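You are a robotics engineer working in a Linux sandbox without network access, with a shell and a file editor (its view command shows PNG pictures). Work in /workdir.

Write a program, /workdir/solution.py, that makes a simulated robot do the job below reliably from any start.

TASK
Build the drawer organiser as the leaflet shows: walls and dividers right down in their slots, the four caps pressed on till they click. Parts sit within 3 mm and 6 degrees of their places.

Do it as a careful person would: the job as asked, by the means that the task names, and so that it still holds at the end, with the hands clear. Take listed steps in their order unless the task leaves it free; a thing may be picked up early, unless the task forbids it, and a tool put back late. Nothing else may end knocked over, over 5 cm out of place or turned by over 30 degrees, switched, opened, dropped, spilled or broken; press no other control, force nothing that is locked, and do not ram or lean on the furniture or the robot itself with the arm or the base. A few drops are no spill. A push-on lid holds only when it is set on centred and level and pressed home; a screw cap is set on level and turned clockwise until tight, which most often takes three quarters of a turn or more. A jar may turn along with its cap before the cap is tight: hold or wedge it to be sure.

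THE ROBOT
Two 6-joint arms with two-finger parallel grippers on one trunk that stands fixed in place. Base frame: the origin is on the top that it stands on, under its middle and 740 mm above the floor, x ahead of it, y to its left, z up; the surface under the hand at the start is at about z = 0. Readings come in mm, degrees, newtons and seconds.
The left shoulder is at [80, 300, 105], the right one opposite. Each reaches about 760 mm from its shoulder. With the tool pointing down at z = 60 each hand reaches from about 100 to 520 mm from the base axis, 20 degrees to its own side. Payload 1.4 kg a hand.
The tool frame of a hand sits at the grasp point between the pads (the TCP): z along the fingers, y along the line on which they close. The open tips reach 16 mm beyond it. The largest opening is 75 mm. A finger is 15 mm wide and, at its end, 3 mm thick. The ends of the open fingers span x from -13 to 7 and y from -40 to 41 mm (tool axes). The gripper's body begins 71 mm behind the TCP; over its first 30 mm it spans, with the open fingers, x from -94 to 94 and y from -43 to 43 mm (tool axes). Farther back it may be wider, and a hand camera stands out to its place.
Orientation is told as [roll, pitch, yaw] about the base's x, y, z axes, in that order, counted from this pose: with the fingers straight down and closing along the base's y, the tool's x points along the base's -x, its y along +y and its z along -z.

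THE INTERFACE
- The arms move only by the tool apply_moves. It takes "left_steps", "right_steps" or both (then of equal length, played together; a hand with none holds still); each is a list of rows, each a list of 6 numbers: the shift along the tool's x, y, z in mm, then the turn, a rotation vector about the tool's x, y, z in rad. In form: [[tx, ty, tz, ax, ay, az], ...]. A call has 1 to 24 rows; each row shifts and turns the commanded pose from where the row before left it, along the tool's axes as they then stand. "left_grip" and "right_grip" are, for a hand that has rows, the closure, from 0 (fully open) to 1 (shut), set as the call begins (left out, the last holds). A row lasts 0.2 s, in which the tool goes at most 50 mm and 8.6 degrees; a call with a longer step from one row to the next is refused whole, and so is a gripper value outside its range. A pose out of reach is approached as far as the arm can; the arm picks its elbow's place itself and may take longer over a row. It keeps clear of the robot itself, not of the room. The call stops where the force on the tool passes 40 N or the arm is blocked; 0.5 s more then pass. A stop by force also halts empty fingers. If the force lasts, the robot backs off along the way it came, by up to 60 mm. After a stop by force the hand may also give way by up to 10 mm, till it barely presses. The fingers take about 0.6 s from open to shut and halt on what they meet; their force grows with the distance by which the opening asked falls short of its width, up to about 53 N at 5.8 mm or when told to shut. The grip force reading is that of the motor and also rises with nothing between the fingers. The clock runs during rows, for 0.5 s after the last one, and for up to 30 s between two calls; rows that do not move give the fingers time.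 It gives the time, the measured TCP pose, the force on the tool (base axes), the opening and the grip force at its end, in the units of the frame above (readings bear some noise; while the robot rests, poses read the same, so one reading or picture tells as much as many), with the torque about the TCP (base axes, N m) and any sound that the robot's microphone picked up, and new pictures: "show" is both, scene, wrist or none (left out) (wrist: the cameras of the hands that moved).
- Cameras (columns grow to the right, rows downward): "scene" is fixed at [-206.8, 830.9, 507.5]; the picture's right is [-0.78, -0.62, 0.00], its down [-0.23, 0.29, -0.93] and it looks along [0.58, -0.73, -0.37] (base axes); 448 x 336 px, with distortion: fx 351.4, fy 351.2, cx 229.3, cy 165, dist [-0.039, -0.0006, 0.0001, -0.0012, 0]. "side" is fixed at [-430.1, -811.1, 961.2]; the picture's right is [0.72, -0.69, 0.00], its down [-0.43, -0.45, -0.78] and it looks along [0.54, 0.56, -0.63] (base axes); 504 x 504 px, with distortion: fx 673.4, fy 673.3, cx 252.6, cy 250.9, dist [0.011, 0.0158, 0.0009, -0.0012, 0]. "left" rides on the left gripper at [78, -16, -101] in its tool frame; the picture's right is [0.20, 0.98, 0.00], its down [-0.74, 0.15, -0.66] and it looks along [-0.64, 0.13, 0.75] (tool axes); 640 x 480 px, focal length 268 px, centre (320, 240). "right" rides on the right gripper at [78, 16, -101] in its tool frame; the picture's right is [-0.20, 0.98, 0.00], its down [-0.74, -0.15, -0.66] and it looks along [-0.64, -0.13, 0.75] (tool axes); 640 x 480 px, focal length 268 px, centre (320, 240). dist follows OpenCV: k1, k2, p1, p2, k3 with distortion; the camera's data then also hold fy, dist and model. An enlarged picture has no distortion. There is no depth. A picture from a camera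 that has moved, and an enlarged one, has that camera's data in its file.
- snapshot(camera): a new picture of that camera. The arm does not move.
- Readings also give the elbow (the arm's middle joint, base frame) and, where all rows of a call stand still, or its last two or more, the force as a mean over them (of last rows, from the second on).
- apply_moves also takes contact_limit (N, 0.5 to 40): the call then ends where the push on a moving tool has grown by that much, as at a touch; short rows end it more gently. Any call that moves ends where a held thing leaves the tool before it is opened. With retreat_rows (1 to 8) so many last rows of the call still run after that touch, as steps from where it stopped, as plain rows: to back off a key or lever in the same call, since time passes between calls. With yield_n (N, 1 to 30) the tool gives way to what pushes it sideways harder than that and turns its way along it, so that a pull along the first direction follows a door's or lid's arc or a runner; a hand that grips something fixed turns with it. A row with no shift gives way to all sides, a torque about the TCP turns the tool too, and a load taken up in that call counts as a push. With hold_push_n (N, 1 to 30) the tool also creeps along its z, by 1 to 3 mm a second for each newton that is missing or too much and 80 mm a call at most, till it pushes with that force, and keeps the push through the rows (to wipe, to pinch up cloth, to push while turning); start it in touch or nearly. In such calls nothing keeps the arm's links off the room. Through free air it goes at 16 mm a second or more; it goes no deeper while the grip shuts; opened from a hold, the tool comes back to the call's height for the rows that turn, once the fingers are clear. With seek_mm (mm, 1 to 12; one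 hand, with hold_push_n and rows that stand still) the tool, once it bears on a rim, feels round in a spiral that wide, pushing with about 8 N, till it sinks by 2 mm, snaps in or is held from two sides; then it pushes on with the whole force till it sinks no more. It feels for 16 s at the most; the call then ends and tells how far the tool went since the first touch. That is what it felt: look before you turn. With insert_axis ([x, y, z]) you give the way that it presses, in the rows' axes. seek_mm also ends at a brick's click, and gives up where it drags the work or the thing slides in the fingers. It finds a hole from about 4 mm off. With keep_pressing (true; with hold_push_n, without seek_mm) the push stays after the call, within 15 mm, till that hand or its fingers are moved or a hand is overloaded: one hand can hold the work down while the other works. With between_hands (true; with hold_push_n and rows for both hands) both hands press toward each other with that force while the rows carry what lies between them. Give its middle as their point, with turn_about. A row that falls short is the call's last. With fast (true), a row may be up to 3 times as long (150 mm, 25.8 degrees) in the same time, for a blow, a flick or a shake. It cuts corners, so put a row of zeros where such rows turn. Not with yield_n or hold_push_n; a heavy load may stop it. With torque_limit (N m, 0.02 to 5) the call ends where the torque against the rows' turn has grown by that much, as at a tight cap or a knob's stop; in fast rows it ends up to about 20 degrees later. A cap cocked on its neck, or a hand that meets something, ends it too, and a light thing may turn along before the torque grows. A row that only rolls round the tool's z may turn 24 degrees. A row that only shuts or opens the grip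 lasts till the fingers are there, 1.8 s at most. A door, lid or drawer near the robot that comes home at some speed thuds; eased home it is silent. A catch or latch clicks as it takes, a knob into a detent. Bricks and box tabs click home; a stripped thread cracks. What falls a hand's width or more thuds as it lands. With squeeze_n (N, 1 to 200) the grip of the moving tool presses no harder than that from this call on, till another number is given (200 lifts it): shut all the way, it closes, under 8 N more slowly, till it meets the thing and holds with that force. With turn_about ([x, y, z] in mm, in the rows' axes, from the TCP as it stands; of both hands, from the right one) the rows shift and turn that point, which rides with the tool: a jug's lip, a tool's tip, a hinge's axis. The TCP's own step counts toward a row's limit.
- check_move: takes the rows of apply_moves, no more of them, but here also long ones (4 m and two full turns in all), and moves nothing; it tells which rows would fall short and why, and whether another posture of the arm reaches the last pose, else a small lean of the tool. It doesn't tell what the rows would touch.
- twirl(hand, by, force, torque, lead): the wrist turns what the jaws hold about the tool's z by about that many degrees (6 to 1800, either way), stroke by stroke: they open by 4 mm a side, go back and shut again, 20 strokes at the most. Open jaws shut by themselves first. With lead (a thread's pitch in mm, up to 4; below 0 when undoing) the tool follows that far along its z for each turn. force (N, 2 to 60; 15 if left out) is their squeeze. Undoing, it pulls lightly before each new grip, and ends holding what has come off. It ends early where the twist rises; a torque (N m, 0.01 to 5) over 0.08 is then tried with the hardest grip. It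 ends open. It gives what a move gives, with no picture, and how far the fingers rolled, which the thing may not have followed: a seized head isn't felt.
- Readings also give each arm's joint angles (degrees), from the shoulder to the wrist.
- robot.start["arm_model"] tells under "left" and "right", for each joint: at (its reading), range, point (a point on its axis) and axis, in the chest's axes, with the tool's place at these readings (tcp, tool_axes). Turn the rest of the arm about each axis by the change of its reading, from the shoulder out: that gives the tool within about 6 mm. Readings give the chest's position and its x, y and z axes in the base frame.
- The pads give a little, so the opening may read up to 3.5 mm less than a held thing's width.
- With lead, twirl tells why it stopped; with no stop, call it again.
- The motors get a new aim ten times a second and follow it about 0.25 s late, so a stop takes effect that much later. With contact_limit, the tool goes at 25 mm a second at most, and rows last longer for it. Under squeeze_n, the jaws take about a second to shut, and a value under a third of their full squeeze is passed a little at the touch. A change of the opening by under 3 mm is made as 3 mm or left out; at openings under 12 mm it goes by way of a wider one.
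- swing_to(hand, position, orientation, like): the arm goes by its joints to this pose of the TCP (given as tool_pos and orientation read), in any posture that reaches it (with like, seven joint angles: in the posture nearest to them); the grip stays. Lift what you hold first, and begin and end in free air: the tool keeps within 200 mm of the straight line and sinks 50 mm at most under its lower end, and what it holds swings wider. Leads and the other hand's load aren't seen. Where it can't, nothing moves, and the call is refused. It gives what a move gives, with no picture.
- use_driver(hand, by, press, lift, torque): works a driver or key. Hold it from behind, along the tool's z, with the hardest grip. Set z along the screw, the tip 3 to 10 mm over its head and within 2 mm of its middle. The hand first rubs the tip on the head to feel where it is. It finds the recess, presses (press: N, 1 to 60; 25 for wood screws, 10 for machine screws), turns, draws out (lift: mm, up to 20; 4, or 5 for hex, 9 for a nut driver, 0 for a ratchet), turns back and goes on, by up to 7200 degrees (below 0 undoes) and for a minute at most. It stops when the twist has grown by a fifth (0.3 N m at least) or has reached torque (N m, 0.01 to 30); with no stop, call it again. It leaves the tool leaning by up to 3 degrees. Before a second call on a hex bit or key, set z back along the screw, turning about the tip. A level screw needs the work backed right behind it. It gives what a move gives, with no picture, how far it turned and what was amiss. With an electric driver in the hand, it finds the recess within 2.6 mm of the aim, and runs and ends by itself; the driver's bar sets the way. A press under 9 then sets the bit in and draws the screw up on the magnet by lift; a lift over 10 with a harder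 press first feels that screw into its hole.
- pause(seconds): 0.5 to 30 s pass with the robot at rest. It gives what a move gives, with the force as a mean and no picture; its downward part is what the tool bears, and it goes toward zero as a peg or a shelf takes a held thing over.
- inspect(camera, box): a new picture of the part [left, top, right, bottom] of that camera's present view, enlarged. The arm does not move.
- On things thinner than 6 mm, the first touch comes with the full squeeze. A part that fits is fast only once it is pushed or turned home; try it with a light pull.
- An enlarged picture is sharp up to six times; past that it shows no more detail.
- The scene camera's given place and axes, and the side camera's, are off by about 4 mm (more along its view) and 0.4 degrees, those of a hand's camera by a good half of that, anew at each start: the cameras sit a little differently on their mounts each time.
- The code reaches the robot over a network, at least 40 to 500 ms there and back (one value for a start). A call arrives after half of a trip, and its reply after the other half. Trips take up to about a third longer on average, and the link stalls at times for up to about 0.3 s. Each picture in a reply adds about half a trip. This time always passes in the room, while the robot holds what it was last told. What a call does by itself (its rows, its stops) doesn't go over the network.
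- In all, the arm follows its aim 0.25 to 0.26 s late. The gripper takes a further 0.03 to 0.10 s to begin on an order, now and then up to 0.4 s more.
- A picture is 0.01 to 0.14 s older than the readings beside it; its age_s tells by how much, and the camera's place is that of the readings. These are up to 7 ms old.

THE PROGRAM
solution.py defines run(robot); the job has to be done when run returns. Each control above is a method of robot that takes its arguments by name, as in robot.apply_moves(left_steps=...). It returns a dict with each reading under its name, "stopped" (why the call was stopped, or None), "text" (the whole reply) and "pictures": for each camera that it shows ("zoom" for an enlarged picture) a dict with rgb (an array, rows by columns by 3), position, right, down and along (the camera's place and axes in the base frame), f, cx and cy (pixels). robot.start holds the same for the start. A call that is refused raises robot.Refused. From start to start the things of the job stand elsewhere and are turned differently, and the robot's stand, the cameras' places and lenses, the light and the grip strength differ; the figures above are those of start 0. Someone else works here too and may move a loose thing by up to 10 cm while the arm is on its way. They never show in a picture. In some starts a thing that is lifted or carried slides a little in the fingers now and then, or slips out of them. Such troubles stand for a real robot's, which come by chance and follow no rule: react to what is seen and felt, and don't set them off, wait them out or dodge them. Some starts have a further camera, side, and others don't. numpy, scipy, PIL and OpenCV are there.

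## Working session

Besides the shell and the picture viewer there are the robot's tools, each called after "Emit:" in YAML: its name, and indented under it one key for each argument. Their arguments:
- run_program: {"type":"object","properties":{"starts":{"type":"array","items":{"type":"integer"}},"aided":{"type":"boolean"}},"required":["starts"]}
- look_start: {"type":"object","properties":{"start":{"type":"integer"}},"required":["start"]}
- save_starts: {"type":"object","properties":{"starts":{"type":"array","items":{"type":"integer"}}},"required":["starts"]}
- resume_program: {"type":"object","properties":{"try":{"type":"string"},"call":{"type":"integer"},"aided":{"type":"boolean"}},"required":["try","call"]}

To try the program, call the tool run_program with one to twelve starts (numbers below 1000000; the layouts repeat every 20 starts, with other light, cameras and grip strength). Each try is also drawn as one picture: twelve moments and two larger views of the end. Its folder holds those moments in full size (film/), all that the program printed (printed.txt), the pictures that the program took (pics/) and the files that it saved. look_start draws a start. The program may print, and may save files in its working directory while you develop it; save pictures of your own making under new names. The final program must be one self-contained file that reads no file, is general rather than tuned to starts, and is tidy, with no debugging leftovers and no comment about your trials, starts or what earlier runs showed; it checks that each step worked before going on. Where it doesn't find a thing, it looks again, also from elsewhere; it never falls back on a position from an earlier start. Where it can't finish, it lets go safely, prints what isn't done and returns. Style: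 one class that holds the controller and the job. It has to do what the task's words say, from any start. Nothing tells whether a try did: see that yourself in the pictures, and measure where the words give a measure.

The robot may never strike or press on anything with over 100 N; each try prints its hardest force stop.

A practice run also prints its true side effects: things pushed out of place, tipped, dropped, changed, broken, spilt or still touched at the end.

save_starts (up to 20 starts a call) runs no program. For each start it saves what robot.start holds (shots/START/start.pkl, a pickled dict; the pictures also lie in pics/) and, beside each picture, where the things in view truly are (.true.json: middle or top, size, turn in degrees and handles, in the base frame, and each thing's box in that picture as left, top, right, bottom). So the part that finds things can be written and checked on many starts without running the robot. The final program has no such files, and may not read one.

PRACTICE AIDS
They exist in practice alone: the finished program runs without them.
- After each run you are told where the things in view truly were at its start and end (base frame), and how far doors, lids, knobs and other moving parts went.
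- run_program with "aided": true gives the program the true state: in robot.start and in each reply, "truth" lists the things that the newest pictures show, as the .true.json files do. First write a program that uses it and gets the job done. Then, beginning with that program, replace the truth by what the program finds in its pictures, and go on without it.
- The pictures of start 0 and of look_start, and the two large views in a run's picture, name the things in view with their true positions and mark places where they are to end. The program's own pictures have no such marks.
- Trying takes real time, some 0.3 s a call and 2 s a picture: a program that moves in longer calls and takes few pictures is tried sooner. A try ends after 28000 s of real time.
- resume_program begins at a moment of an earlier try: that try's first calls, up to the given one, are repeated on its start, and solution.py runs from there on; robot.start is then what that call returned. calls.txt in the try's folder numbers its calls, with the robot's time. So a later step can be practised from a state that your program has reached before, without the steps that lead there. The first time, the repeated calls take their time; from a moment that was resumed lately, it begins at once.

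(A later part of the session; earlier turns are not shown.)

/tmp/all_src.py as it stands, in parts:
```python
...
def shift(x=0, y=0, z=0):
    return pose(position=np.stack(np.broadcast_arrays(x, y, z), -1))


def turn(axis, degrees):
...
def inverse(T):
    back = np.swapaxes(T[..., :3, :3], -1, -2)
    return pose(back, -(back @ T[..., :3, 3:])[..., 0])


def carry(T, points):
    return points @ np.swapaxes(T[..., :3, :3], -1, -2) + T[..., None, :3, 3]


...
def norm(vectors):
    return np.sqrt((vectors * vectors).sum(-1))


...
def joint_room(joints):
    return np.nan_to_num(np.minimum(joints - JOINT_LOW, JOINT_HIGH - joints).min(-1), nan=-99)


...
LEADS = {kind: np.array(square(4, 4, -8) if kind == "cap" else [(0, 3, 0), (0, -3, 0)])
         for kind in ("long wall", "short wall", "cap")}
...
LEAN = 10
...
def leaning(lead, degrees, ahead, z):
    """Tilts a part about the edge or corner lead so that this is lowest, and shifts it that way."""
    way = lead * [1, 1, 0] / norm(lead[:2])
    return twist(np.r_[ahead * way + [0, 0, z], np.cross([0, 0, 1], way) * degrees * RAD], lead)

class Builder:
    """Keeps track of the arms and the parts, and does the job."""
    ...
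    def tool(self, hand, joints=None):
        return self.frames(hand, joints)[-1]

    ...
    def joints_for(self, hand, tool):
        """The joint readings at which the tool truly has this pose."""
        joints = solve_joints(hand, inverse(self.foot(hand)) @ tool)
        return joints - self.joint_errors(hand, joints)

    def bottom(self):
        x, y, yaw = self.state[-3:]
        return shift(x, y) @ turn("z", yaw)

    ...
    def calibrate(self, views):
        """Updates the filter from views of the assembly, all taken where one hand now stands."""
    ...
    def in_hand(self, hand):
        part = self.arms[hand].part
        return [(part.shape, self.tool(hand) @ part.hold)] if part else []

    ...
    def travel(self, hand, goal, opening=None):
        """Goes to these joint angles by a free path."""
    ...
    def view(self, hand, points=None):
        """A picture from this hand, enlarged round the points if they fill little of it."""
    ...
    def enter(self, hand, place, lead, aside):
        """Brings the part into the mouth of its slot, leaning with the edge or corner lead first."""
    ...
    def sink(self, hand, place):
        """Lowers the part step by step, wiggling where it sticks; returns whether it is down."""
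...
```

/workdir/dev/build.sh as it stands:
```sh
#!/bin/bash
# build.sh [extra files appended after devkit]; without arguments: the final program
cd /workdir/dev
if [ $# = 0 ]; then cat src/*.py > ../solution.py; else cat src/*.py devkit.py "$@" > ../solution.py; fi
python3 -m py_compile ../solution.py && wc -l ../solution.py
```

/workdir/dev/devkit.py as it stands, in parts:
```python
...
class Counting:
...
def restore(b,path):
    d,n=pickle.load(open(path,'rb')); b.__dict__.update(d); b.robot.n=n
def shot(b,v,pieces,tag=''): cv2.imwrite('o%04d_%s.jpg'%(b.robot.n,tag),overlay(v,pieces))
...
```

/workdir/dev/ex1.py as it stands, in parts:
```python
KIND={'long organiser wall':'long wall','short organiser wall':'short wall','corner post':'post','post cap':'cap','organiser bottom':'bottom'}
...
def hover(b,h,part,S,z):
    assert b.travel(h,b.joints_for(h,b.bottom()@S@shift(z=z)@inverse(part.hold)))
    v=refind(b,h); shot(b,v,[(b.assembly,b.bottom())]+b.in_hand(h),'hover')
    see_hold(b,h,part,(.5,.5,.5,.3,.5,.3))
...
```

```bash
cd /workdir/dev/src; cat e_state.py f_motion.py i_insert.py
```

```text
class Builder:
    """Keeps track of the arms and the parts, and does the job."""

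    def __init__(self, robot):
        self.robot = robot
        self.random = np.random.default_rng(0)
        self.arms = {}
        for index, hand in enumerate(SIDE):
            reading = tool_reading(robot.start, hand)
            self.arms[hand] = Record(command=reading, joints=solve_joints(hand, reading), play=np.zeros(6),
                                     opening=robot.start[hand + "_grip_width"], tint=None, part=None,
                                     slots=np.arange(36) + 36 * index)
        # The filter's state: both arms' calibrations, then the bottom's x, y and yaw.
        self.state = np.zeros(75)
        self.doubt = np.diag(np.r_[ARM_DOUBT, ARM_DOUBT, 0, 0, 0] ** 2)
        self.parts = []
        self.fixtures = []
        self.assembly = SHAPES["bottom"]

    # -----------------------------------------------------------------------------------------
    # Where the hands truly are

    def joint_errors(self, hand, joints):
        arm = self.arms[hand]
        state = self.state[arm.slots]
        return (state[OFFSET] + state[SAG] * weight_levers(hand, joints) + state[PLAY] * arm.play
                + state[LOCAL])

    def foot(self, hand):
        state = self.state[self.arms[hand].slots][FOOT]
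        return twist(state * [1, 1, 1, RAD, RAD, RAD], np.array([60, 300 * SIDE[hand], 0]))

    def frames(self, hand, joints=None):
        joints = self.arms[hand].joints if joints is None else joints
        foot = self.foot(hand)
        return [foot @ frame for frame in links(hand, joints + self.joint_errors(hand, joints))]

    def tool(self, hand, joints=None):
        return self.frames(hand, joints)[-1]

    def mount(self, hand):
        return CAMERA[hand] @ twist(self.state[self.arms[hand].slots][MOUNT] * [1, 1, 1, RAD, RAD, RAD])

    def joints_for(self, hand, tool):
        """The joint readings at which the tool truly has this pose."""
        joints = solve_joints(hand, inverse(self.foot(hand)) @ tool)
        return joints - self.joint_errors(hand, joints)

    def bottom(self):
        x, y, yaw = self.state[-3:]
        return shift(x, y) @ turn("z", yaw)

    def note_joints(self, hand, joints):
        """Follows the backlash, and lets the local part of the calibration fade with travel."""
        arm = self.arms[hand]
        travel, arm.joints = joints - arm.joints, joints
        arm.play = np.clip(arm.play + travel / .1, -1, 1)
        slots, fade = arm.slots[LOCAL], np.exp(-np.abs(travel) / 8)
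        self.state[slots] *= fade
        self.doubt[slots] *= fade[:, None]
        self.doubt[:, slots] *= fade
        self.doubt[slots, slots] += (1 - fade ** 2) * ARM_DOUBT[LOCAL] ** 2

    def unsettle(self, distance, degrees):
        """Allows for the bottom having been moved."""
        self.doubt[-3:, -3:] += np.diag([distance, distance, degrees]) ** 2

    def sensitivity(self, hand):
        """How the bottom seems to twist about its middle, seen from this hand, per unit of state."""
        arm, frames = self.arms[hand], self.frames(hand)
        middle = carry(self.bottom(), self.assembly.middle[None])[0]
        joints = jacobian(frames, middle)
        out = np.zeros((6, len(self.state)))
        out[:, arm.slots] = -np.hstack([
            joints, joints * weight_levers(hand, arm.joints), joints * arm.play, joints,
            screws(frames[-1] @ self.mount(hand), middle), screws(shift(60, 300 * SIDE[hand]), middle)])
        out[:, -3:] = screws(shift(*self.state[-3:-1]), middle)[:, [0, 1, 5]]
        return out, middle

    def calibrate(self, views):
        """Updates the filter from views of the assembly, all taken where one hand now stands."""
        hand = views[0].hand
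        slope, middle = self.sensitivity(hand)
        floor = doubts(.1, .1, .1, .02, .02, .02) ** 2
        spread = np.linalg.cholesky(slope @ self.doubt @ slope.T + floor)
        start, size = self.bottom(), norm(norm(spread[:3])) + 150 * norm(norm(spread[3:]))
        if size > 4:
            trials = twist(self.random.normal(size=(3000, 6)) @ spread.T, middle) @ start
            start = climb(lambda poses, slack: support(views, self.assembly, poses, slack),
                          trials, self.assembly.middle, spread / 2, size / 5, brood=100, rounds=8)[0][0]
        others = self.in_hand(hand)
        fit = refine(views, self.assembly, start, spread, others)
        if fit.count < 25 or fit.quality < .4:
            return fit, False
        seen = inverse(views[0].pose) @ fit.pose
        weight = np.linalg.solve(np.eye(6) + fit.information @ floor, fit.information)
        before = self.state.copy()
        for _ in range(3):
            slope, middle = self.sensitivity(hand)
            miss = untwist(self.tool(hand) @ self.mount(hand) @ seen @ inverse(self.bottom()), middle)
            gain = self.doubt @ slope.T @ np.linalg.solve(
                np.eye(6) + weight @ slope @ self.doubt @ slope.T, weight)
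            self.state = before + gain @ (miss + slope @ (self.state - before))
        self.doubt = self.doubt - gain @ slope @ self.doubt
        self.doubt = (self.doubt + self.doubt.T) / 2
        for view in views:
            view.pose = self.tool(hand) @ self.mount(hand)
        return fit, True

    def in_hand(self, hand):
        part = self.arms[hand].part
        return [(part.shape, self.tool(hand) @ part.hold)] if part else []

    def spot_bottom(self, view):
        """A rough pose of the bottom from its colour, or None."""
        colours = chroma(view)
        ground = on_level(view, np.dstack(np.meshgrid(range(640), range(480))), 12)
        area = (view.free > 0) & (np.abs(ground[..., :2] - [380, -50]) < [280, 380]).all(-1)
        wood = np.percentile(colours[area], 40, axis=0)
        colours -= wood
        mask = np.uint8(area & (colours[..., 1] > .25) & (np.abs(colours[..., 0] + .15) < .4))
        count, labels, stats, _ = cv2.connectedComponentsWithStats(
            cv2.morphologyEx(mask, cv2.MORPH_OPEN, np.ones((9, 9))))
        if count < 2 or stats[1:, 4].max() < 6000:
            return None
        mask = labels == 1 + stats[1:, 4].argmax()
        layer = soften(view, mask, 4)
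        rim = SHAPES["bottom"].points[:240:3] * [1, 1, 0] + [0, 0, 12]
        x, y = (ground[mask][:, :2].mean(0) + self.random.normal(size=(3000, 2)) * 40).T
        poses, scores = climb(
            lambda poses, _: cover([view], [layer], rim * [.9, .87, 1], poses)
            - cover([view], [layer], rim * [1.1, 1.13, 1], poses),
            shift(x, y) @ turn("z", self.random.uniform(-90, 90, 3000)),
            np.zeros(3), doubts(15, 15, 0, 0, 0, 6), 0)
        return poses[0] if scores[0] > .45 else None

    def place_bottom(self, hand, T):
        """Starts the bottom's pose afresh from where this hand sees it."""
        self.state[-3:] = T[0, 3], T[1, 3], np.degrees(np.arctan2(T[1, 0], T[0, 0]))
        slope = self.sensitivity(hand)[0][[0, 1, 5]]
        follow = np.eye(len(self.state))
        follow[-3:] = np.c_[-np.linalg.solve(slope[:, -3:], slope[:, :-3]), np.zeros((3, 3))]
        self.doubt = follow @ self.doubt @ follow.T
        self.unsettle(5, 2)

    # -----------------------------------------------------------------------------------------
    # Moving

    def send(self, hand, commands=(), still=0, opening=None, **options):
        """Plays commanded poses, then some still rows; returns whether all of it ran."""
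        arm = self.arms[hand]
        path = [arm.command]
        for goal in commands:
            start, step = path[-1], untwist(inverse(path[-1]) @ goal)
            count = int(max(norm(step[:3]) / 45, norm(step[3:]) / .14)) + 1
            path.extend(start @ twist(np.outer(np.arange(1, count + 1) / count, step)))
        path = np.array(path + path[-1:] * still)
        rows = untwist(inverse(path[:-1]) @ path[1:])
        if opening is not None:
            options[hand + "_grip"] = float(np.clip(1 - opening / 75, 0, 1))
        for first in range(0, len(rows), 24):
            reply = self.robot.apply_moves(**{hand + "_steps": rows[first:first + 24].tolist()}, **options)
            self.take_readings(reply)
            if reply["stopped"]:
                arm.command = tool_reading(reply, hand)
                return False
        arm.command = path[-1]
        return True

    def take_readings(self, reply):
        self.reply = reply
        for hand, arm in self.arms.items():
            self.note_joints(hand, solve_joints(hand, tool_reading(reply, hand)))
            arm.opening = reply[hand + "_grip_width"]

    def send_joints(self, hand, joints, **options):
        return self.send(hand, links(hand, np.clip(joints, JOINT_LOW, JOINT_HIGH))[-1], **options)

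    def line(self, hand, goal, pace=15, **options):
        """Moves the tool straight to goal, by pace mm a row."""
        start = self.tool(hand)
        step = untwist(inverse(start) @ goal)
        count = int(max(norm(step[:3]), 200 * norm(step[3:])) / pace) + 1
        joints = self.joints_for(hand, start @ twist(np.outer(np.arange(1, count + 1) / count, step)))
        joints += FRICTION * np.tanh((joints - self.arms[hand].joints) / .3)
        return np.isfinite(joints).all() and self.send_joints(hand, joints, **options)

    def miss(self, hand, goal, points):
        """How far points, given in the tool's frame, are from where the pose goal puts them."""
        return carry(self.tool(hand), points) - carry(goal, points)

    def settle(self, hand, goal, points, sideways=.5, upright=1.5, tries=5):
        """Works against the joints' friction until the points are near enough to their aims."""
        arm = self.arms[hand]
        for _ in range(tries):
            miss = self.miss(hand, goal, points)
            if norm(miss[:, :2]).max() < sideways and np.abs(miss[:, 2]).max() < upright:
                return True
            aim = self.joints_for(hand, goal)
            lead = np.clip(solve_joints(hand, arm.command) - arm.joints, -.8, .8)
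            way = np.sign(aim - arm.joints) * (np.abs(aim - arm.joints) > .12)
            lead += way * np.maximum(0, FRICTION / 2 - way * lead)
            if not np.isfinite(aim + lead).all() or not self.send_joints(hand, [aim + lead]):
                break
        return False

    def room(self, *without):
        """Everything on the table but these parts."""
        return make_room([(self.assembly, self.bottom()), (ROBOT, EYE), *self.fixtures,
                          *((part.shape, part.pose) for part in self.parts
                            if part.state == "loose" and not any(part is other for other in without))])

    def bulk(self, hand, opening):
        """Spheres round the hand and what it holds."""
        spheres, part = hand_spheres(hand, opening), self.arms[hand].part
        if part:
            points = carry(part.hold, part.shape.points[::2])
            spheres = np.vstack([spheres, np.c_[points, np.ones(len(points))]])
        return spheres

    def route(self, hand, goal, opening):
        """A path of joint angles to goal that keeps clear of everything known, or None."""
        start, room = self.arms[hand].joints, self.room()
        spheres = self.bulk(hand, max(opening, self.arms[hand].opening))
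        errors, foot = self.joint_errors(hand, goal), self.foot(hand)
        wrist = np.array([(0, 0, z, 45) for z in (0, 40, 80)])

        def gaps(joints):
            frames = links(hand, joints + errors)
            tools = foot @ frames[-1]
            return tools, np.minimum(clearance(room, tools, spheres, enough=20),
                                     clearance(room, foot @ frames[4], wrist, enough=20))

        def path_through(corners):
            path = []
            for a, b in zip(corners, corners[1:]):
                count = int(np.abs((b - a) * [1.6, 1.6, 1.3, 1, 1, .7]).max() / 1.5) + 1
                path.extend(a + np.outer(np.arange(1, count + 1) / count, b - a))

        ends, end_gaps = gaps(np.array([start, goal]))
        raise_by = np.array([0, -1, 0, 0, 0, 0])
        plans = [[start + a * raise_by, goal + b * raise_by]
                 for a, b in sorted(product((0, 7, 15, 26), repeat=2), key=sum)]
        for _ in range(150):
            a, b = (end + self.random.uniform(4, 24) * raise_by
                    + self.random.normal(size=6) * [2, 3, 5, 5, 3, 3] for end in (start, goal))
            between = (a + b) / 2 + self.random.normal(size=6) * [12, 8, 12, 12, 12, 25] + 8 * raise_by
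            plans.append(list(np.clip([a, between, b], JOINT_LOW + 3, JOINT_HIGH - 3)))
        for plan in plans:
            path = path_through([start, *plan, goal])
            for stride in (6, 1):
                tools, gap = gaps(path[::stride])
                away = norm(tools[:, None, :3, 3] - ends[:, :3, 3]) + 2 * angle_between(tools[:, None], ends)
                needed = (end_gaps - 1.5 + .2 * np.maximum(away - 60, 0)).min(1)
                if (gap < np.minimum(16, needed)).any():
                    break
            else:
                return path
        return None

    def travel(self, hand, goal, opening=None):
        """Goes to these joint angles by a free path."""
        arm = self.arms[hand]
        other = "left" if hand == "right" else "right"
        if np.abs(goal - REST * MIRROR[hand]).max() > 1:
            self.rest(other)
        path = self.route(hand, goal, opening or arm.opening) if np.isfinite(goal).all() else None
        if path is None:
            return False
        marks = [0]
        for index in range(len(path)):
            ramp = min(len(marks), 1 + (len(path) - index) // 3, 5)
            if index - marks[-1] >= ramp or index == len(path) - 1:
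                marks.append(index)
        if not self.send_joints(hand, path[marks[1:]], still=1, opening=opening):
            return False
        # What the joints miss by beyond their friction is an error in the reckoned command.
        arm.command = links(hand, arm.joints - .85 * np.clip(arm.joints - goal, -.7, .7))[-1]
        return True

    def rest(self, hand):
        if np.abs(self.arms[hand].joints - REST * MIRROR[hand]).max() > 3:
            self.travel(hand, REST * MIRROR[hand])

    def press(self, hand, stages, point, **options):
        """Goes through stages of (pose, force, rows), leaning on the soft joints so as to push
        down with each force at point, which is given in the tool's frame."""
        path = [solve_joints(hand, self.arms[hand].command)]
        for goal, force, rows in stages:
            aim = self.joints_for(hand, goal)
            aim += FRICTION * np.tanh((aim - self.arms[hand].joints) / .3)
            levers = jacobian(self.frames(hand, aim), carry(goal, point[None])[0])[:3] / RAD / 1000
            step = aim + levers[2] * -force / STIFFNESS - path[-1]
            path.extend(path[-1] + np.outer(np.arange(1, rows + 1) / rows, step))
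        return np.isfinite(path).all() and self.send_joints(hand, path[1:], **options)

    # -----------------------------------------------------------------------------------------
    # Looking

    def camera(self, hand):
        return self.tool(hand) @ self.mount(hand)

    def view(self, hand, points=None):
        """A picture from this hand, enlarged round the points if they fill little of it."""
        camera = self.camera(hand)
        half = 320
        if points is not None:
            pixels = project(Record(pose=camera, focal=268, centre=np.array([320, 240])), points)[0]
            low, high = np.clip([pixels.min(0), pixels.max(0)], 0, [640, 480])
            half = 4 * int(np.ceil(max(56, *((high - low) / [2, 1.5] + 8)) / 4))
        if half < 260:
            size = np.array([half, half * 3 // 4])
            middle = np.clip(np.int32((low + high) / 2), size, [640, 480] - size)
            box = np.r_[middle - size, middle + size].tolist()
            picture = self.robot.inspect(camera=hand, box=box)["pictures"]["zoom"]
        else:
            picture = self.robot.snapshot(camera=hand)["pictures"][hand]
        return make_view(picture, camera, hand, self.arms[hand].opening)

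    # -----------------------------------------------------------------------------------------
    # Putting a held part in its place

    def feet(self, hand, place):
        """How far the held part's feet are from their seats, in the place's axes."""
        part = self.arms[hand].part
        now = inverse(self.bottom() @ place) @ self.tool(hand) @ part.hold
        return carry(now, FEET[part.kind]) - FEET[part.kind]

    def enter(self, hand, place, lead, aside):
        """Brings the part into the mouth of its slot, leaning with the edge or corner lead first."""
        part = self.arms[hand].part
        mouth = self.bottom() @ place @ shift(*aside, ENTRY[part.kind])
        feet = carry(part.hold, FEET[part.kind])
        if lead is None:
            over, inside = (shift(z=z) @ mouth @ inverse(part.hold) for z in (3.5, -8))
            stages = [(inside, 0, 6)]
        else:
            def at(degrees, ahead, z):
                return mouth @ leaning(lead, degrees, ahead, z) @ inverse(part.hold)

            over = at(LEAN, -2.5, 4)
            stages = [(at(LEAN, -2.5, -5), 0, 4), (at(LEAN, 3, -6), 0, 4), (at(0, 3, -7), 0, 5),
                      (at(0, 0, -11), 0, 3)]
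        if not self.line(hand, shift(z=1) @ over, pace=6):
            return False
        self.settle(hand, over, feet, .7 if lead is None else 1)
        say("over", self.feet(hand, place))
        return self.press(hand, stages, feet.mean(0))

    def sink(self, hand, place):
        """Lowers the part step by step, wiggling where it sticks; returns whether it is down."""
        part = self.arms[hand].part
        seat, point = self.bottom() @ place, carry(part.hold, FEET[part.kind]).mean(0)
        lowest, stuck = np.inf, 0
        while stuck < 3:
            feet = self.feet(hand, place)
            say("sink", self.robot.n, feet, stuck)
            height = feet[:, 2].mean()
            stuck, lowest = (0, height) if height < lowest - 3 else (stuck + 1, lowest)
            if stuck and feet[:, 2].max() < 3.5:
                return True
            if np.abs(feet[:, :2]).max() > 6 or np.ptp(feet[:, 2]) > 7:
                return False
            if stuck or height < 4:
                rest = seat @ shift(z=height - 1)
                stages = [(rest @ wiggle @ inverse(part.hold), 2 + 1.5 * stuck, 2)
                          for wiggle in (WIGGLES if height > 3.5 else WIGGLES[-1:])]
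            else:
                stages = [(seat @ shift(z=max(height - 14, -3)) @ inverse(part.hold), 0, 4)]
            if not self.press(hand, stages, point):
                return False
        return False
```

```bash
cd /workdir/dev; cat devkit.py ex1.py ex2run.py
```

```text
# ======================================= dev only
import pickle, time, os
np.set_printoptions(precision=2,suppress=True,linewidth=190); cv2.setNumThreads(1)
class Counting:
    def __init__(s,r): s.r=r; s.n=0; s.start=r.start; s.Refused=r.Refused; s.truth=r.start.get('truth'); s.log=[]
    def __getattr__(s,name):
        def f(**k):
            s.n+=1; r=getattr(s.r,name)(**k); s.truth=r.get('truth') or s.truth
            with open('log.txt','a') as o:
                hs=[h for h in SIDE if h+'_steps' in k]
                o.write('%d %s '%(s.n,name)+' '.join('%s rows %d pos %s F %s M %s w %s J %s'%(h,len(k[h+'_steps']),r[h+'_tool_pos'],r[h+'_force'],r[h+'_moment'],r[h+'_grip_width'],r[h+'_joint angles']) for h in hs)+' '+' / '.join(l for l in r['text'].split('\n') if not l.startswith(('left_','right_','chest','time','truth')))[:300]+'\n')
            if r.get('stopped'): print('   [%d] STOP'%s.n,r['stopped'])
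            for l in r['text'].split('\n'):
                if 'sound' in l or 'hear' in l: print('   [%d]'%s.n,l)
            return r
        return f
def canvas(v,k=1,g=.7): return cv2.resize(np.uint8(255*np.clip(v.image[...,::-1]/255.,0,1)**g),None,fx=k,fy=k,interpolation=cv2.INTER_CUBIC)
def overlay(v,pieces,col=(0,255,0),r=5):
    img=canvas(v)
    for i,(sh,T) in enumerate(pieces):
        ix=visible_edges(v,sh,T,pieces[:i]+pieces[i+1:])
        for u in project(v,carry(T,sh.points[ix]))[0]: cv2.circle(img,tuple(np.int32(u*8)),r,col,-1,cv2.LINE_AA,3)
    return img
def deg(x): return np.r_[x[:3],x[3:]/RAD]
def checkpoint(b,name):
    pickle.dump(({k:v for k,v in b.__dict__.items() if k not in('robot','reply')},b.robot.n),open(f'ck_{name}.pkl','wb')); print('checkpoint',name,b.robot.n)
def restore(b,path):
    d,n=pickle.load(open(path,'rb')); b.__dict__.update(d); b.robot.n=n
def shot(b,v,pieces,tag=''): cv2.imwrite('o%04d_%s.jpg'%(b.robot.n,tag),overlay(v,pieces))
def say(*a): print('   ',*[np.round(x,1).ravel() if isinstance(x,np.ndarray) else '%.2f'%x if isinstance(x,float) else x for x in a])
KIND={'long organiser wall':'long wall','short organiser wall':'short wall','corner post':'post','post cap':'cap','organiser bottom':'bottom'}
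def begin(b):
    found=False
    Q=[[-20,3,78,70,-30,102],[-42,10,76,78,-20,105],[-45,-15,110,78,0,0],[-70,0,75,76,42,-102],[-28,-10,82,80,33,-95]]
    b.assembly=SHAPES['bottom']; b.state[-3]=1000
    for h in SIDE:
        for q in Q:
            assert b.travel(h,q*MIRROR[h]); v=b.view(h)
            if not found: b.place_bottom(h,b.spot_bottom(v)); found=True
            f,ok=b.calibrate([v]); print(h,ok,'%.2f'%f.quality,end='; ')
    out=[]
    for t in b.robot.start['truth']:
        k=KIND.get(t['name'],t['name']); out.append((k,shift(*t['centre'])@turn('z',t['yaw'])@shift(*-SHAPES[k].middle)))
    B=min((out[0][1],out[0][1]@turn('z',180)),key=lambda T:angle_between(T,b.bottom())); G=b.bottom()@inverse(B)
    b.parts=[Record(kind=k,shape=SHAPES[k],pose=G@T,state='loose',hold=None) for k,T in out[1:]]
    L=[p.pose for p in b.parts if p.kind=='long wall'][1]@shift(z=-9.5); R=[p.pose for p in b.parts if p.kind=='cross divider'][0]@shift(z=-9.5)
    b.fixtures=[(rack_shape(132,-78,211,(-46,0,46),102,(111,176)),L),(rack_shape(114,-119,119,(-96,-48,0,48,96),57),R),(block_shape([(-320,0,-5),(105,305,0)]),L@shift(y=243)@turn('x',62))]
    b.placed=[(SHAPES['bottom'],EYE)]
def feas(b,h,k,T,lift,room,op,M=6):
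    G=T@GRASPS[k].poses; m=np.minimum(joint_room(b.joints_for(h,G)),joint_room(b.joints_for(h,shift(z=lift)@G)))
    ok=m>M; ok[ok]=clearance(room,G[ok],hand_spheres(h,op))>(.5 if k=='cap' else 3)
    tilt=np.degrees(np.arccos(np.clip(-G[:,2,2],-1,1)))
    return np.where(ok,GRASPS[k].cost+(tilt/40)**2+2/np.maximum(m,1),np.inf)
def choose(b,part,slots,hands=SIDE):
    k=part.kind; best=(np.inf,); w=GRASPS[k].width
    for h in hands:
        c=feas(b,h,k,part.pose,35,b.room(part),w+20)
        for i,S in slots:
            for A in ALIKE[k]:
                d=c+feas(b,h,k,b.bottom()@S@A@shift(z=3*(k=='cap')),25 if w>6 else 64,b.room(part),w+8)
                if d.min()<best[0]: best=(d.min(),h,GRASPS[k].poses[d.argmin()],S@A,i)
    return best
def squared(hold,shape):
    n=hold[:3,:3][:,np.abs(hold[1,:3]).argmax()]; n=n*np.sign(n[1]); m=carry(hold,shape.middle[None])[0]
    return twist(np.r_[0,-m[1],0,np.cross(n,[0,1,0])],m)@hold
def see_hold(b,h,part,d=(1.5,.7,1.5,.5,2,.5)):
    T=b.tool(h); v=of_held(b.view(h,carry(T@part.hold,part.shape.points))); f=locate([v],part.shape,T@part.hold,doubts(*d,T))
    new=inverse(T)@f.pose; print('  hold q %.2f n %d'%(f.quality,f.count),deg(untwist(new@inverse(part.hold))),'off square',deg(untwist(new@inverse(squared(new,part.shape))))[[1,3,5]]); shot(b,v,[(part.shape,f.pose)],'hold')
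    if f.quality>.5: part.hold=new
def take(b,h,part,g):
    w=GRASPS[part.kind].width; sh=part.shape
    assert b.travel(h,b.joints_for(h,shift(z=35)@part.pose@g),opening=w+20)
    v=b.view(h,carry(part.pose,sh.points)); S=doubts(2,2,.7,.5,.5,2) if w>6 else doubts(2,2,.7,.7,.2,.5,part.pose)
    f=locate([v],sh,part.pose,S,[(p.shape,p.pose) for p in b.parts if p is not part and p.state=='loose']); print('take',part.kind,h,'q %.2f'%f.quality,deg(untwist(f.pose@inverse(part.pose),part.pose[:3,3])),'tool',deg(untwist(part.pose@g@DOWN))); shot(b,v,[(sh,f.pose)],'take'); part.pose=f.pose
    G=part.pose@g; b.line(h,G,pace=10); ok=b.settle(h,G,np.array([[0,0,10.]]),1,1)
    T0=b.tool(h); b.send(h,still=6,opening=0); print('  width',b.arms[h].opening,'moved',deg(untwist(inverse(T0)@b.tool(h))))
    part.hold=squared(inverse(b.tool(h))@part.pose,sh); part.state='held'; b.arms[h].part=part
    b.line(h,shift(z=35)@b.tool(h),pace=8,still=1); see_hold(b,h,part)
def err(b,h,part,S): return deg(untwist(inverse(b.bottom()@S)@b.tool(h)@part.hold))
def hover(b,h,part,S,z):
    assert b.travel(h,b.joints_for(h,b.bottom()@S@shift(z=z)@inverse(part.hold)))
    v=refind(b,h); shot(b,v,[(b.assembly,b.bottom())]+b.in_hand(h),'hover')
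    see_hold(b,h,part,(.5,.5,.5,.3,.5,.3))
def release(b,h,part,S):
    b.send_joints(h,[b.arms[h].joints]); b.send(h,still=3,opening=GRASPS[part.kind].width+12); b.arms[h].part=None; part.state='placed'; part.place=S
    b.line(h,shift(z=32)@b.tool(h),pace=8,still=1)
    b.placed.append((part.shape,S)); b.assembly=joined(b.placed); b.unsettle(.5,.2)
    T=b.bottom()@S; v=b.view(h,carry(T,part.shape.points)); f=locate([v],part.shape,T,doubts(1,1,2,1,1,1,T),[(sh,b.bottom()@P) for sh,P in b.placed[:-1]]); print('  after q %.2f'%f.quality,deg(untwist(inverse(T)@f.pose))); shot(b,v,[(part.shape,f.pose)],'after')
def put_post(b,h,part,S):
    hover(b,h,part,S,24)
    for n in range(6):
        at=lambda z:b.bottom()@S@shift(z=z)@inverse(part.hold); pt=carry(part.hold,np.array([[0,0,-9.]]))[0]
        b.line(h,at(12),pace=5); b.settle(h,at(12),pt[None]); e=err(b,h,part,S)
        b.press(h,[(at(7),-2*UP,4),(at(0),-3*UP,4)],pt); print('  straight',e[:3],'->',err(b,h,part,S))
        if err(b,h,part,S)[2]<3: break
        b.line(h,at(24),pace=4); refind(b,h)
    release(b,h,part,S)
UP=np.array([0,0,1.])
def lean_in(b,h,part,S,u,corner,entry,theta=12,back=2,Fz=3,Fl=5,off=(0,0),verbose=True,deep=0):
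    W=shift(*off)@b.bottom()@S; uw=W[:3,:3]@u; E=W@shift(z=entry); pivot=carry(E,corner[None])[0]; pt=carry(part.hold,corner[None])[0]
    at=lambda a,bk,dz:shift(*(dz*UP-bk*uw))@twist(np.r_[0,0,0,np.cross(UP,uw)*a*RAD],pivot)@E@inverse(part.hold)
    def say(t):
        if verbose: print('   ',t,(carry(inverse(b.bottom()@S@shift(z=entry))@b.tool(h),pt[None])[0]-corner),err(b,h,part,S)[3:],b.reply[h+'_force'])
    b.line(h,at(theta,back,5),pace=6); b.settle(h,at(theta,back,4),pt[None],.8,2,3); say('hover')
    st=[(at(theta,back,-1),-Fz*UP,4),(at(theta,0,-2),Fl*uw-Fz*UP,4),(at(theta/2,0,-2),Fl*uw-Fz*UP,4),(at(0,0,-3),Fl*uw-Fz*UP,4),(at(0,0,-7),-Fz*UP,4)]
    if verbose:
        for s in st: b.press(h,[s],pt); say('st')
    else: b.press(h,st,pt)
    return at,pt
def refind(b,h,tag=''):
    v=b.view(h); old=b.state[-3:].copy(); d0=b.doubt.copy()
    for dd in ((1,.4),(5,2),(20,6)):
        b.doubt=d0.copy(); b.unsettle(*dd); f,ok=b.calibrate([v])
        if ok: break
    print('  plate',ok,'q %.2f'%f.quality,dd,b.state[-3:]-old); return v
def ends(b,h,part,S):
    L=part.shape.boxes[:,1,0].max(); P=carry(inverse(b.bottom()@S)@b.tool(h)@part.hold,np.array([[-L,0,0],[L,0,0.]])); return 'x %.1f y %.1f %.1f z %.1f %.1f roll %.1f'%(P[:,0].mean(),*P[:,1],*P[:,2],err(b,h,part,S)[3])
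def wall_in(b,h,part,S,s,theta=12,back=3.5,Fz=3,Fl=1.3,off=0,yaw=0,verbose=True):
    W=b.bottom()@S@shift(y=off)@turn('z',yaw); uw=s*W[:3,1]; E=W@shift(z=55); corner=np.array([0,3.*s,0]); pivot=carry(E,corner[None])[0]; pt=carry(part.hold,corner[None])[0]
    L=part.shape.boxes[:,1,0].max(); tips=carry(part.hold,corner+[[-L,0,0],[L,0,0]])
    at=lambda a,bk,dz:shift(*(dz*UP-bk*uw))@twist(np.r_[0,0,0,np.cross(UP,uw)*a*RAD],pivot)@E@inverse(part.hold)
    b.line(h,at(theta,back,5),pace=6); b.settle(h,at(theta,back,4),tips,1,2,3); print('    hover',ends(b,h,part,S))
    st=[(at(theta,back,-1),-Fz*UP,4),(at(theta,0,-2),Fl*uw-Fz*UP,5),(at(theta/2,0,-2),Fl*uw-Fz*UP,4),(at(0,0,-3),Fl*uw-Fz*UP,4),(at(0,0,-8),-Fz*UP,4)]
    if verbose:
        for x in st: b.press(h,[x],pt); print('    st',ends(b,h,part,S),b.reply[h+'_force'][2])
    else: b.press(h,st,pt); print('    end',ends(b,h,part,S))
    return at,pt
def wall_in2(b,h,part,S,s,theta,back,over,d1,D=EYE):
    W=b.bottom()@S@D; uw=s*W[:3,1]; E=W@shift(z=55); corner=np.array([0,3.*s,0]); pivot=carry(E,corner[None])[0]; pt=carry(part.hold,corner[None])[0]
    L=part.shape.boxes[:,1,0].max(); tips=carry(part.hold,corner+[[-L,0,0],[L,0,0]]); O=np.zeros(3)
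    at=lambda a,bk,dz:shift(*(dz*UP-bk*uw))@twist(np.r_[0,0,0,np.cross(UP,uw)*a*RAD],pivot)@E@inverse(part.hold)
    b.line(h,at(theta,back,5),pace=8); b.settle(h,at(theta,back,4),tips,1,2,3); t=ends(b,h,part,S)[:-10]
    b.press(h,[(at(theta,back,-d1),O,4),(at(theta,back,-d1),O,1),(at(theta,-over,-d1-1),O,4)],pt); t+=' | '+ends(b,h,part,S)[:-10]
    b.press(h,[(at(0,-over,-d1-3),O,6),(at(0,0,-16),O,4)],pt); print(' ',s,t,'|',ends(b,h,part,S)[:-9])
    return at,pt
def put(b,h,part,S,tries=4):
    hover(b,h,part,S,ENTRY[part.kind]+12)
    for n in range(tries):
        lead=None
        if part.kind in LEADS:
            M=b.bottom()@S@shift(z=ENTRY[part.kind]); lead=max(LEADS[part.kind],key=lambda l:joint_room(b.joints_for(h,M@leaning(l,LEAN,0,0)@inverse(part.hold))))
        if b.enter(h,S,lead,(0,0)) and b.sink(h,S): return True
        shot(b,b.view(h),[],'stuck'); b.send_joints(h,[b.arms[h].joints]); b.line(h,b.bottom()@S@shift(z=ENTRY[part.kind]+12)@inverse(part.hold),pace=4); refind(b,h)
def job(b,kind,n,slots=None):
    slots=slots or list(enumerate(PLACES[kind]))
    for _ in range(n):
        c,part=min(((choose(b,p,slots),p) for p in b.parts if p.kind==kind and p.state=='loose'),key=lambda x:x[0][0]); _,h,g,S,i=c; slots=[s for s in slots if s[0]!=i]
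        take(b,h,part,g); assert put(b,h,part,S); release(b,h,part,S)
def run(robot):
    b=Builder(Counting(robot)); restore(b,'/workdir/runs/015_start7/ck_wall.pkl'); h='left'; part=b.arms[h].part; S=b.S
    assert put(b,h,part,S); release(b,h,part,S)
    job(b,'long wall',1,[(0,shift(0,-S[1,3],12)@pose(S[:3,:3]))]); checkpoint(b,'long')
    slots=list(enumerate(PLACES['short wall']))
    for _ in range(2):
        c,part=min(((choose(b,p,slots),p) for p in b.parts if p.kind=='short wall' and p.state=='loose'),key=lambda x:x[0][0]); _,h,g,S,i=c; slots=[s for s in slots if s[0]!=i]
        take(b,h,part,g); b.S=S; checkpoint(b,'short')
        if not put(b,h,part,S,1): break
        release(b,h,part,S)
```

View /workdir/start0/pics/000_side.png

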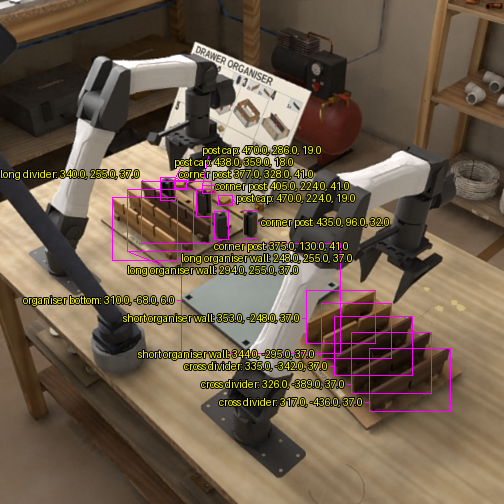

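```bash
cd /workdir; cat dev/dbg.py dev/off.py dev/mont.py; ls runs/019_start7 | head -80; tail -30 runs/019_start7/printed.txt
```

```text
import glob,pickle,os,time
HERE=os.path.dirname(os.path.abspath('/workdir/dev/dbg.py'))
open('/tmp/all_src.py','w').write(''.join(open(f).read() for f in sorted(glob.glob('/workdir/dev/src/*.py'))))
exec(compile(open('/tmp/all_src.py').read(),'/tmp/all_src.py','exec'))
np.set_printoptions(precision=2,suppress=True,linewidth=190); cv2.setNumThreads(1)
def canvas(v,k=1,g=.7): return cv2.resize(np.uint8(255*np.clip(v.image[...,::-1]/255.,0,1)**g),None,fx=k,fy=k,interpolation=cv2.INTER_CUBIC)
def draw(v,pieces,k=1,img=None,col=(0,255,0),r=6):
    if img is None: img=canvas(v,k)
    for i,(sh,T) in enumerate(pieces):
        ix=visible_edges(v,sh,T,pieces[:i]+pieces[i+1:])
        for u in project(v,carry(T,sh.points[ix]))[0]: cv2.circle(img,tuple(np.int32(((u+.5)*k-.5)*8)),r,col,-1,cv2.LINE_AA,3)
    return img
def grid(ims,cols,out='/workdir/dev/m.png',size=None):
    if size: ims=[cv2.resize(i,size,interpolation=cv2.INTER_AREA) for i in ims]
    ims=list(ims)
    while len(ims)%cols: ims.append(ims[0]*0)
    cv2.imwrite(out,np.vstack([np.hstack(ims[i:i+cols]) for i in range(0,len(ims),cols)]))
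def survey(s): return pickle.load(open(glob.glob(f'/workdir/runs/00[78]_start{s}/log.pkl')[0],'rb'))
def plane(v,T,x0,x1,y0,y1,k):
    X,Y=np.meshgrid(np.arange(x0,x1,1/k),np.arange(y1,y0,-1/k)); u=project(v,carry(T,np.dstack([X,Y,0*X])))[0]
    return cv2.remap(canvas(v),np.float32(u),None,cv2.INTER_CUBIC)
from dbg import *
def replay(s,verbose=False):
    log,pics=survey(s); st=pickle.load(open(f'/workdir/shots/{s%20}/start.pkl','rb'))
    b=Builder(Record(start=st)); found=False; out=[]; n=0
    for p in pics:
        h=p['cam']
        for name,k,r in log[n:p['n']]:
            for hh in SIDE:
                if hh+'_tool_pos' in r: b.note_joints(hh,solve_joints(hh,tool_reading(r,hh)))
        n=p['n']; v=make_view(p['pic'],b.tool(h)@b.mount(h),h,75); v.joints=b.arms[h].joints; v.play=b.arms[h].play; v.truth=p['read']['truth']; out.append(v)
        if v.focal>270: continue
        if not found:
            if len(out)<2: continue
            T=b.spot_bottom(v)
            if T is None: print('no plate'); continue
            b.place_bottom(h,T); found=True
        T0=v.pose; t=time.time(); fit,ok=b.calibrate([v]); v.fit=fit; v.plate=b.bottom()
        d=untwist(v.pose@inverse(T0),T0[:3,3]); d[3:]/=RAD; v.d=d
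        if verbose: print(h,ok,'q %.2f n %d strain %.1f t %.1f'%(fit.quality,fit.count,fit.strain,time.time()-t),d,b.state[-3:])
    return b,out,st
KIND={'long organiser wall':'long wall','short organiser wall':'short wall','corner post':'post','post cap':'cap','organiser bottom':'bottom'}
def truth_parts(b,truth):
    out=[]
    for t in truth:
        k=KIND.get(t['name'],t['name'])
        if k in SHAPES: out.append((k,shift(*t['centre'])@turn('z',t['yaw'])@shift(*-SHAPES[k].middle),t))
    B=[T for k,T,t in out if k=='bottom'][0]; B=min((B,B@turn('z',180)),key=lambda T:angle_between(T,b.bottom())); G=b.bottom()@inverse(B)
    return [(k,G@T,t) for k,T,t in out]
def loaded(s):
    f=f'/tmp/loaded{s}.pkl'
    if os.path.exists(f):
        state,doubt,poses=pickle.load(open(f,'rb')); log,pics=survey(s); st=pickle.load(open(f'/workdir/shots/{s%20}/start.pkl','rb'))
        b=Builder(Record(start=st)); b.state=state; b.doubt=doubt; out=[make_view(p['pic'],T,p['cam'],75) for p,T in zip(pics,poses)]
    else:
        b,out,st=replay(s); b.state[18:24]=0; b.state[54:60]=0
        for v in out: b.arms[v.hand].play=v.play; v.pose=b.tool(v.hand,v.joints)@b.mount(v.hand)
        pickle.dump((b.state,b.doubt,[v.pose for v in out]),open(f,'wb'))
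    import json
    return b,out,truth_parts(b,json.load(open(f'/workdir/shots/{s%20}/pics/000_scene.true.json'))['things'])
if __name__=='__main__':
    import sys
    for s in map(int,sys.argv[1:]):
        b,out,st=replay(s,len(sys.argv)<4); tr=survey(s)[1][2]['read']['truth']; tr=[t for t in tr if 'bottom' in t['name']][0]
        print(s,b.state[-3:],tr['centre'][:2],tr['yaw'],' '.join('%.2f'%v.fit.quality for v in out if hasattr(v,'fit')),'|',' '.join('%.1f'%norm(v.d[:3]) for v in out if hasattr(v,'fit')))
        pickle.dump(b.state,open(f'/tmp/st{s}.pkl','wb'))
import sys,cv2,numpy as np
def mont(files,out,cols,size=None):
    ims=[cv2.imread(f) for f in files]
    if size is None: size=(max(i.shape[1] for i in ims if i is not None),max(i.shape[0] for i in ims if i is not None))
    o=[]
    for f,i in zip(files,ims):
        c=np.zeros((size[1],size[0],3),np.uint8)
        if i is not None:
            k=min(size[0]/i.shape[1],size[1]/i.shape[0]); i=cv2.resize(i,None,fx=k,fy=k,interpolation=cv2.INTER_AREA if k<1 else cv2.INTER_CUBIC)
            c[:i.shape[0],:i.shape[1]]=i[:size[1],:size[0]]
        cv2.putText(c,f[-28:],(3,12),0,0.4,(0,255,255),1)
        o.append(c)
    while len(o)%cols:o.append(np.zeros_like(o[0]))
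    cv2.imwrite(out,np.vstack([np.hstack(o[i:i+cols]) for i in range(0,len(o),cols)]))
if __name__=='__main__':
    mont(sys.argv[3:],sys.argv[1],int(sys.argv[2]))
calls.txt
ck_long.pkl
ck_short.pkl
film
film.png
log.txt
o0128_hover.jpg
o0129_hold.jpg
o0143_after.jpg
o0148_take.jpg
o0157_hold.jpg
o0159_hover.jpg
o0160_hold.jpg
o0168_stuck.jpg
o0183_after.jpg
o0186_take.jpg
o0190_hold.jpg
o0192_hover.jpg
o0193_hold.jpg
o0201_stuck.jpg
pics
printed.txt
solution.py
  after q 0.81 [ 0.42  0.17 -0.11  0.03 -0.86 -0.13]
take long wall right q 0.88 [ 1.72 -0.15  0.36  0.5   0.04  0.13] tool [241.8  313.81  44.57  38.77 -39.2   83.14]
  width 5.2 moved [-0.35  1.51 -0.6  -0.56  0.07 -0.18]
  hold q 0.92 n 92 [-1.14  0.24 -1.76  0.22 -0.78 -0.33] off square [ 0.23  0.23 -0.32]
  plate True q 0.78 (1, 0.4) [0.14 0.37 0.06]
  hold q 0.89 n 86 [ 0.28  0.09 -0.27 -0.27  0.08 -0.09] off square [ 0.32 -0.04 -0.41]
    over [ 0.3  2.3 59.9  0.3  2.4 60.2]
    sink 166 [-4.   1.5 57.  -4.1  2.1 51.2] 0
    sink 167 [-5.7  1.2 56.6 -5.8  4.  49.1] 0
  plate True q 0.77 (1, 0.4) [0.07 0.11 0.17]
    over [-0.1  2.2 58.8 -0.1  2.1 59.4]
    sink 175 [ 0.1 -0.8 41.4  0.  -1.4 43.8] 0
    sink 176 [ 0.4 -0.9 23.5  0.4 -1.  25. ] 0
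    sink 177 [ 0.5 -0.1  7.3  0.5 -0.6  8.4] 0
    sink 178 [-2.3 -1.6  2.2 -2.3 -0.4 -0.4] 0
    sink 179 [-0.7 -1.6  0.9 -0.7 -0.5  0.4] 0
  after q 0.89 [-2.92 -0.83 -1.48 -0.28  0.11  0.26]
checkpoint long 183
take short wall right q 0.77 [ 0.31  0.4  -0.71  0.14  0.11 -0.17] tool [ 314.43 -212.11   48.33    0.99   -9.97   11.33]
  width 5.2 moved [ 0.29  0.81  0.05 -0.29  0.09 -0.23]
  hold q 0.89 n 85 [ 0.27 -1.38  3.95 -1.01  1.07  0.39] off square [-1.45 -1.    0.4 ]
checkpoint short 190
  plate True q 0.84 (1, 0.4) [-0.2   1.08 -0.15]
  hold q 0.91 n 85 [-0.37 -0.04  0.09 -0.01 -0.03 -0.13] off square [-1.49 -1.02  0.28]
    over [-0.   2.1 59.7 -0.   2.1 59.3]
    sink 196 [ 2.6 -0.9 47.5  2.6 -1.2 48.7] 0
    sink 197 [ 4.5  1.9 43.5  4.4  1.6 48.1] 0
    sink 198 [ 3.9  1.2 44.5  3.9  1.7 47. ] 1
    sink 199 [ 3.9  2.4 44.4  3.8  2.1 47.4] 2
  plate True q 0.85 (1, 0.4) [ 0.24  0.22 -0.12]
```

```bash
cd /workdir/dev; cat >> ex1.py <<'EOF'
def true_in_plate(b,kind,guess):
    """true middle of the part nearest to guess (plate frame), using my plate yaw corrected by the seated posts"""
    tr=b.robot.truth; B=[t for t in tr if 'bottom' in t['name']]
    if not B: return None
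    c=np.r_[B[0]['centre'][:2],0]; T=shift(*c)@turn('z',b.state[-1]+getattr(b,'dyaw',0))
    P=[carry(inverse(T),np.array([t['centre']],float))[0] for t in tr if KIND.get(t['name'],t['name'])=='post']; P=[p for p in P if norm(np.abs(p)-[123,88,35])<9]
    if len(P)>=3:
        b.dyaw=getattr(b,'dyaw',0)+np.degrees(np.mean([np.cross(np.sign(p[:2])*[123,88],p[:2])/(123**2+88**2) for p in P])); T=shift(*c)@turn('z',b.state[-1]+b.dyaw)
    P=[carry(inverse(T),np.array([t['centre']],float))[0] for t in tr if KIND.get(t['name'],t['name'])==kind]
    return min(P,key=lambda p:norm(p-guess)) if P else None
def bias(b,h,part,S,hold=None):
    hold=part.hold if hold is None else hold
    g=carry(inverse(b.bottom())@b.tool(h)@hold,part.shape.middle[None])[0]; t=true_in_plate(b,part.kind,g)
    return None if t is None else (g-t)@S[:3,:3]
EOF
cat > ex2run.py <<'EOF'
def run(robot):
    b=Builder(Counting(robot)); restore(b,'/workdir/runs/019_start7/ck_short.pkl'); h='right'; part=b.arms[h].part; S=b.S
    hover(b,h,part,S,67); print('bias (mine - true)',bias(b,h,part,S))
    M=b.bottom()@S@shift(z=55); lead=max(LEADS[part.kind],key=lambda l:joint_room(b.joints_for(h,M@leaning(l,LEAN,0,0)@inverse(part.hold))))
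    print(b.enter(h,S,lead,(0,0)) and b.sink(h,S))
    b.view(h); print('bias (mine - true)',bias(b,h,part,S)); print([(t['name'][:8],t['centre'],t['yaw']) for t in b.robot.truth if t['name'][:3] in('cor','sho','org')])
    print(b.bottom()@S, b.tool(h)@part.hold)
    b.rest=lambda h:None
    b.travel('left',np.array([-42,0,76,78,-20,105.])); T=b.bottom()@S
    v=b.view('left'); b.calibrate([v]); shot(b,v,[(b.assembly,b.bottom())]+b.in_hand(h),'side')
    v=b.view('left',carry(b.tool(h)@part.hold,part.shape.points)); shot(b,v,[],'side0'); shot(b,v,[(b.assembly,b.bottom())]+b.in_hand(h),'side1')
EOF
./build.sh ex1.py ex2run.py
```

```text
1149 ../solution.py
```

Emit:
resume_program:
  try: "019_start7"
  call: 190
  aided: true

```text
start 7: the program ran to its end; ended at 370 s after 16 calls; force stops 0; side effects: insert short1 is still touched; picture: runs/020_start7/film.png
truly, at the start (base frame, mm): organiser bottom middle [440.0, 56.0, 6.0], turned 89.0 degrees; corner post middle [405.0, 448.0, 41.0], turned -90.0 degrees; corner post middle [405.0, 386.0, 41.0], turned -90.0 degrees; corner post middle [405.0, 324.0, 41.0], turned -90.0 degrees; corner post middle [405.0, 262.0, 41.0], turned -90.0 degrees; long organiser wall middle [248.0, 355.0, 37.0], turned -90.0 degrees; short organiser wall middle [333.0, -158.0, 37.0], turned 12.0 degrees; long organiser wall middle [294.0, 355.0, 37.0], turned -90.0 degrees; short organiser wall middle [343.0, -205.0, 37.0], turned 12.0 degrees; long divider middle [340.0, 355.0, 37.0], turned -90.0 degrees; cross divider middle [352.0, -252.0, 37.0], turned 12.0 degrees; cross divider middle [362.0, -299.0, 37.0], turned 12.0 degrees; cross divider middle [372.0, -346.0, 37.0], turned 12.0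 degrees; post cap middle [451.0, 465.0, 18.0], turned 60.0 degrees; post cap middle [500.0, 370.0, 18.0], turned -62.0 degrees; post cap middle [470.0, 324.0, 19.0], turned -90.0 degrees
truly, at the end (base frame, mm): organiser bottom middle [440.0, 56.0, 6.0], turned 89.0 degrees; corner post middle [526.0, -68.0, 36.0], turned 87.0 degrees; corner post middle [530.0, 178.0, 35.0], turned 179.0 degrees; corner post middle [354.0, 181.0, 35.0], turned -91.0 degrees; corner post middle [350.0, -65.0, 36.0], turned -1.0 degrees; long organiser wall middle [528.0, 55.0, 40.0], turned -91.0 degrees; short organiser wall middle [333.0, -158.0, 37.0], turned 12.0 degrees; long organiser wall middle [352.0, 58.0, 40.0], turned -91.0 degrees; short organiser wall middle [437.0, -66.0, 40.0], turned -1.0 degrees; long divider middle [340.0, 355.0, 37.0], turned -90.0 degrees; cross divider middle [352.0, -252.0, 37.0], turned 12.0 degrees; cross divider middle [362.0, -299.0, 37.0], turned 12.0 degrees; cross divider middle [372.0, -346.0, 37.0], turned 12.0 degrees; post cap middle [451.0, 466.0, 18.0], turned 60.0 degrees; post cap middle [500.0, 370.0, 18.0], turned -62.0 degrees; post cap middle [470.0, 324.0, 19.0], turned -90.0 degrees
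  plate True q 0.82 (1, 0.4) [ 0.01  1.21 -0.17]
  hold q 0.91 n 85 [-0.53 -0.22  0.88 -0.1   0.04 -0.12] off square [-1.69 -1.1   0.29]
bias (mine - true) [ 1.48 -1.25 -5.46]
    over [ 0.7  2.8 59.1  0.7  2.8 59.2]
    sink 196 [ 1.1 -0.7 47.5  1.1 -1.1 47.6] 0
    sink 197 [-0.2 -0.6 31.7 -0.2 -0.4 31.3] 0
    sink 198 [ 0.4 -0.  22.8  0.4  0.2 23.6] 0
    sink 199 [ 0.4 -0.2  8.9  0.4 -0.4  9.4] 0
    sink 200 [ 0.7  0.5 -2.4  0.7  0.8 -1.6] 0
    sink 201 [ 0.2  0.3 -4.8  0.2  0.4 -4.8] 0
True
bias (mine - true) [ 1.   -0.56 -6.3 ]
[('organise', [440.0, 56.0, 6.0], 89.0), ('corner p', [526.0, -68.0, 36.0], 87.0), ('corner p', [530.0, 178.0, 35.0], 179.0), ('corner p', [354.0, 181.0, 35.0], -91.0), ('corner p', [349.0, -65.0, 36.0], -1.0), ('short or', [333.0, -158.0, 37.0], 12.0), ('short or', [437.0, -66.0, 41.0], -1.0)]
[[  1.     0.02   0.   427.78]
 [ -0.02   1.     0.   -70.83]
 [  0.     0.     1.    12.  ]
 [  0.     0.     0.     1.  ]] [[  1.     0.02   0.   427.96]
 [ -0.02   1.     0.   -70.49]
 [ -0.    -0.     1.     7.2 ]
 [  0.     0.     0.     1.  ]]
```

```bash
cd /workdir; ls runs/020_start7 runs/020_start7/pics | head -50; python3 dev/mont.py dev/m.png 2 runs/020_start7/o*side*.jpg runs/020_start7/o*hold.jpg
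```

```text
runs/020_start7:
calls.txt
film
film.png
log.txt
o0192_hover.jpg
o0193_hold.jpg
o0205_side.jpg
o0206_side0.jpg
o0206_side1.jpg
pics
printed.txt
solution.py

runs/020_start7/pics:
225_zoom.json
225_zoom.png
227_right.json
227_right.png
228_zoom.json
228_zoom.png
238_right.json
238_right.png
241_left.json
241_left.png
242_zoom.json
242_zoom.png
```

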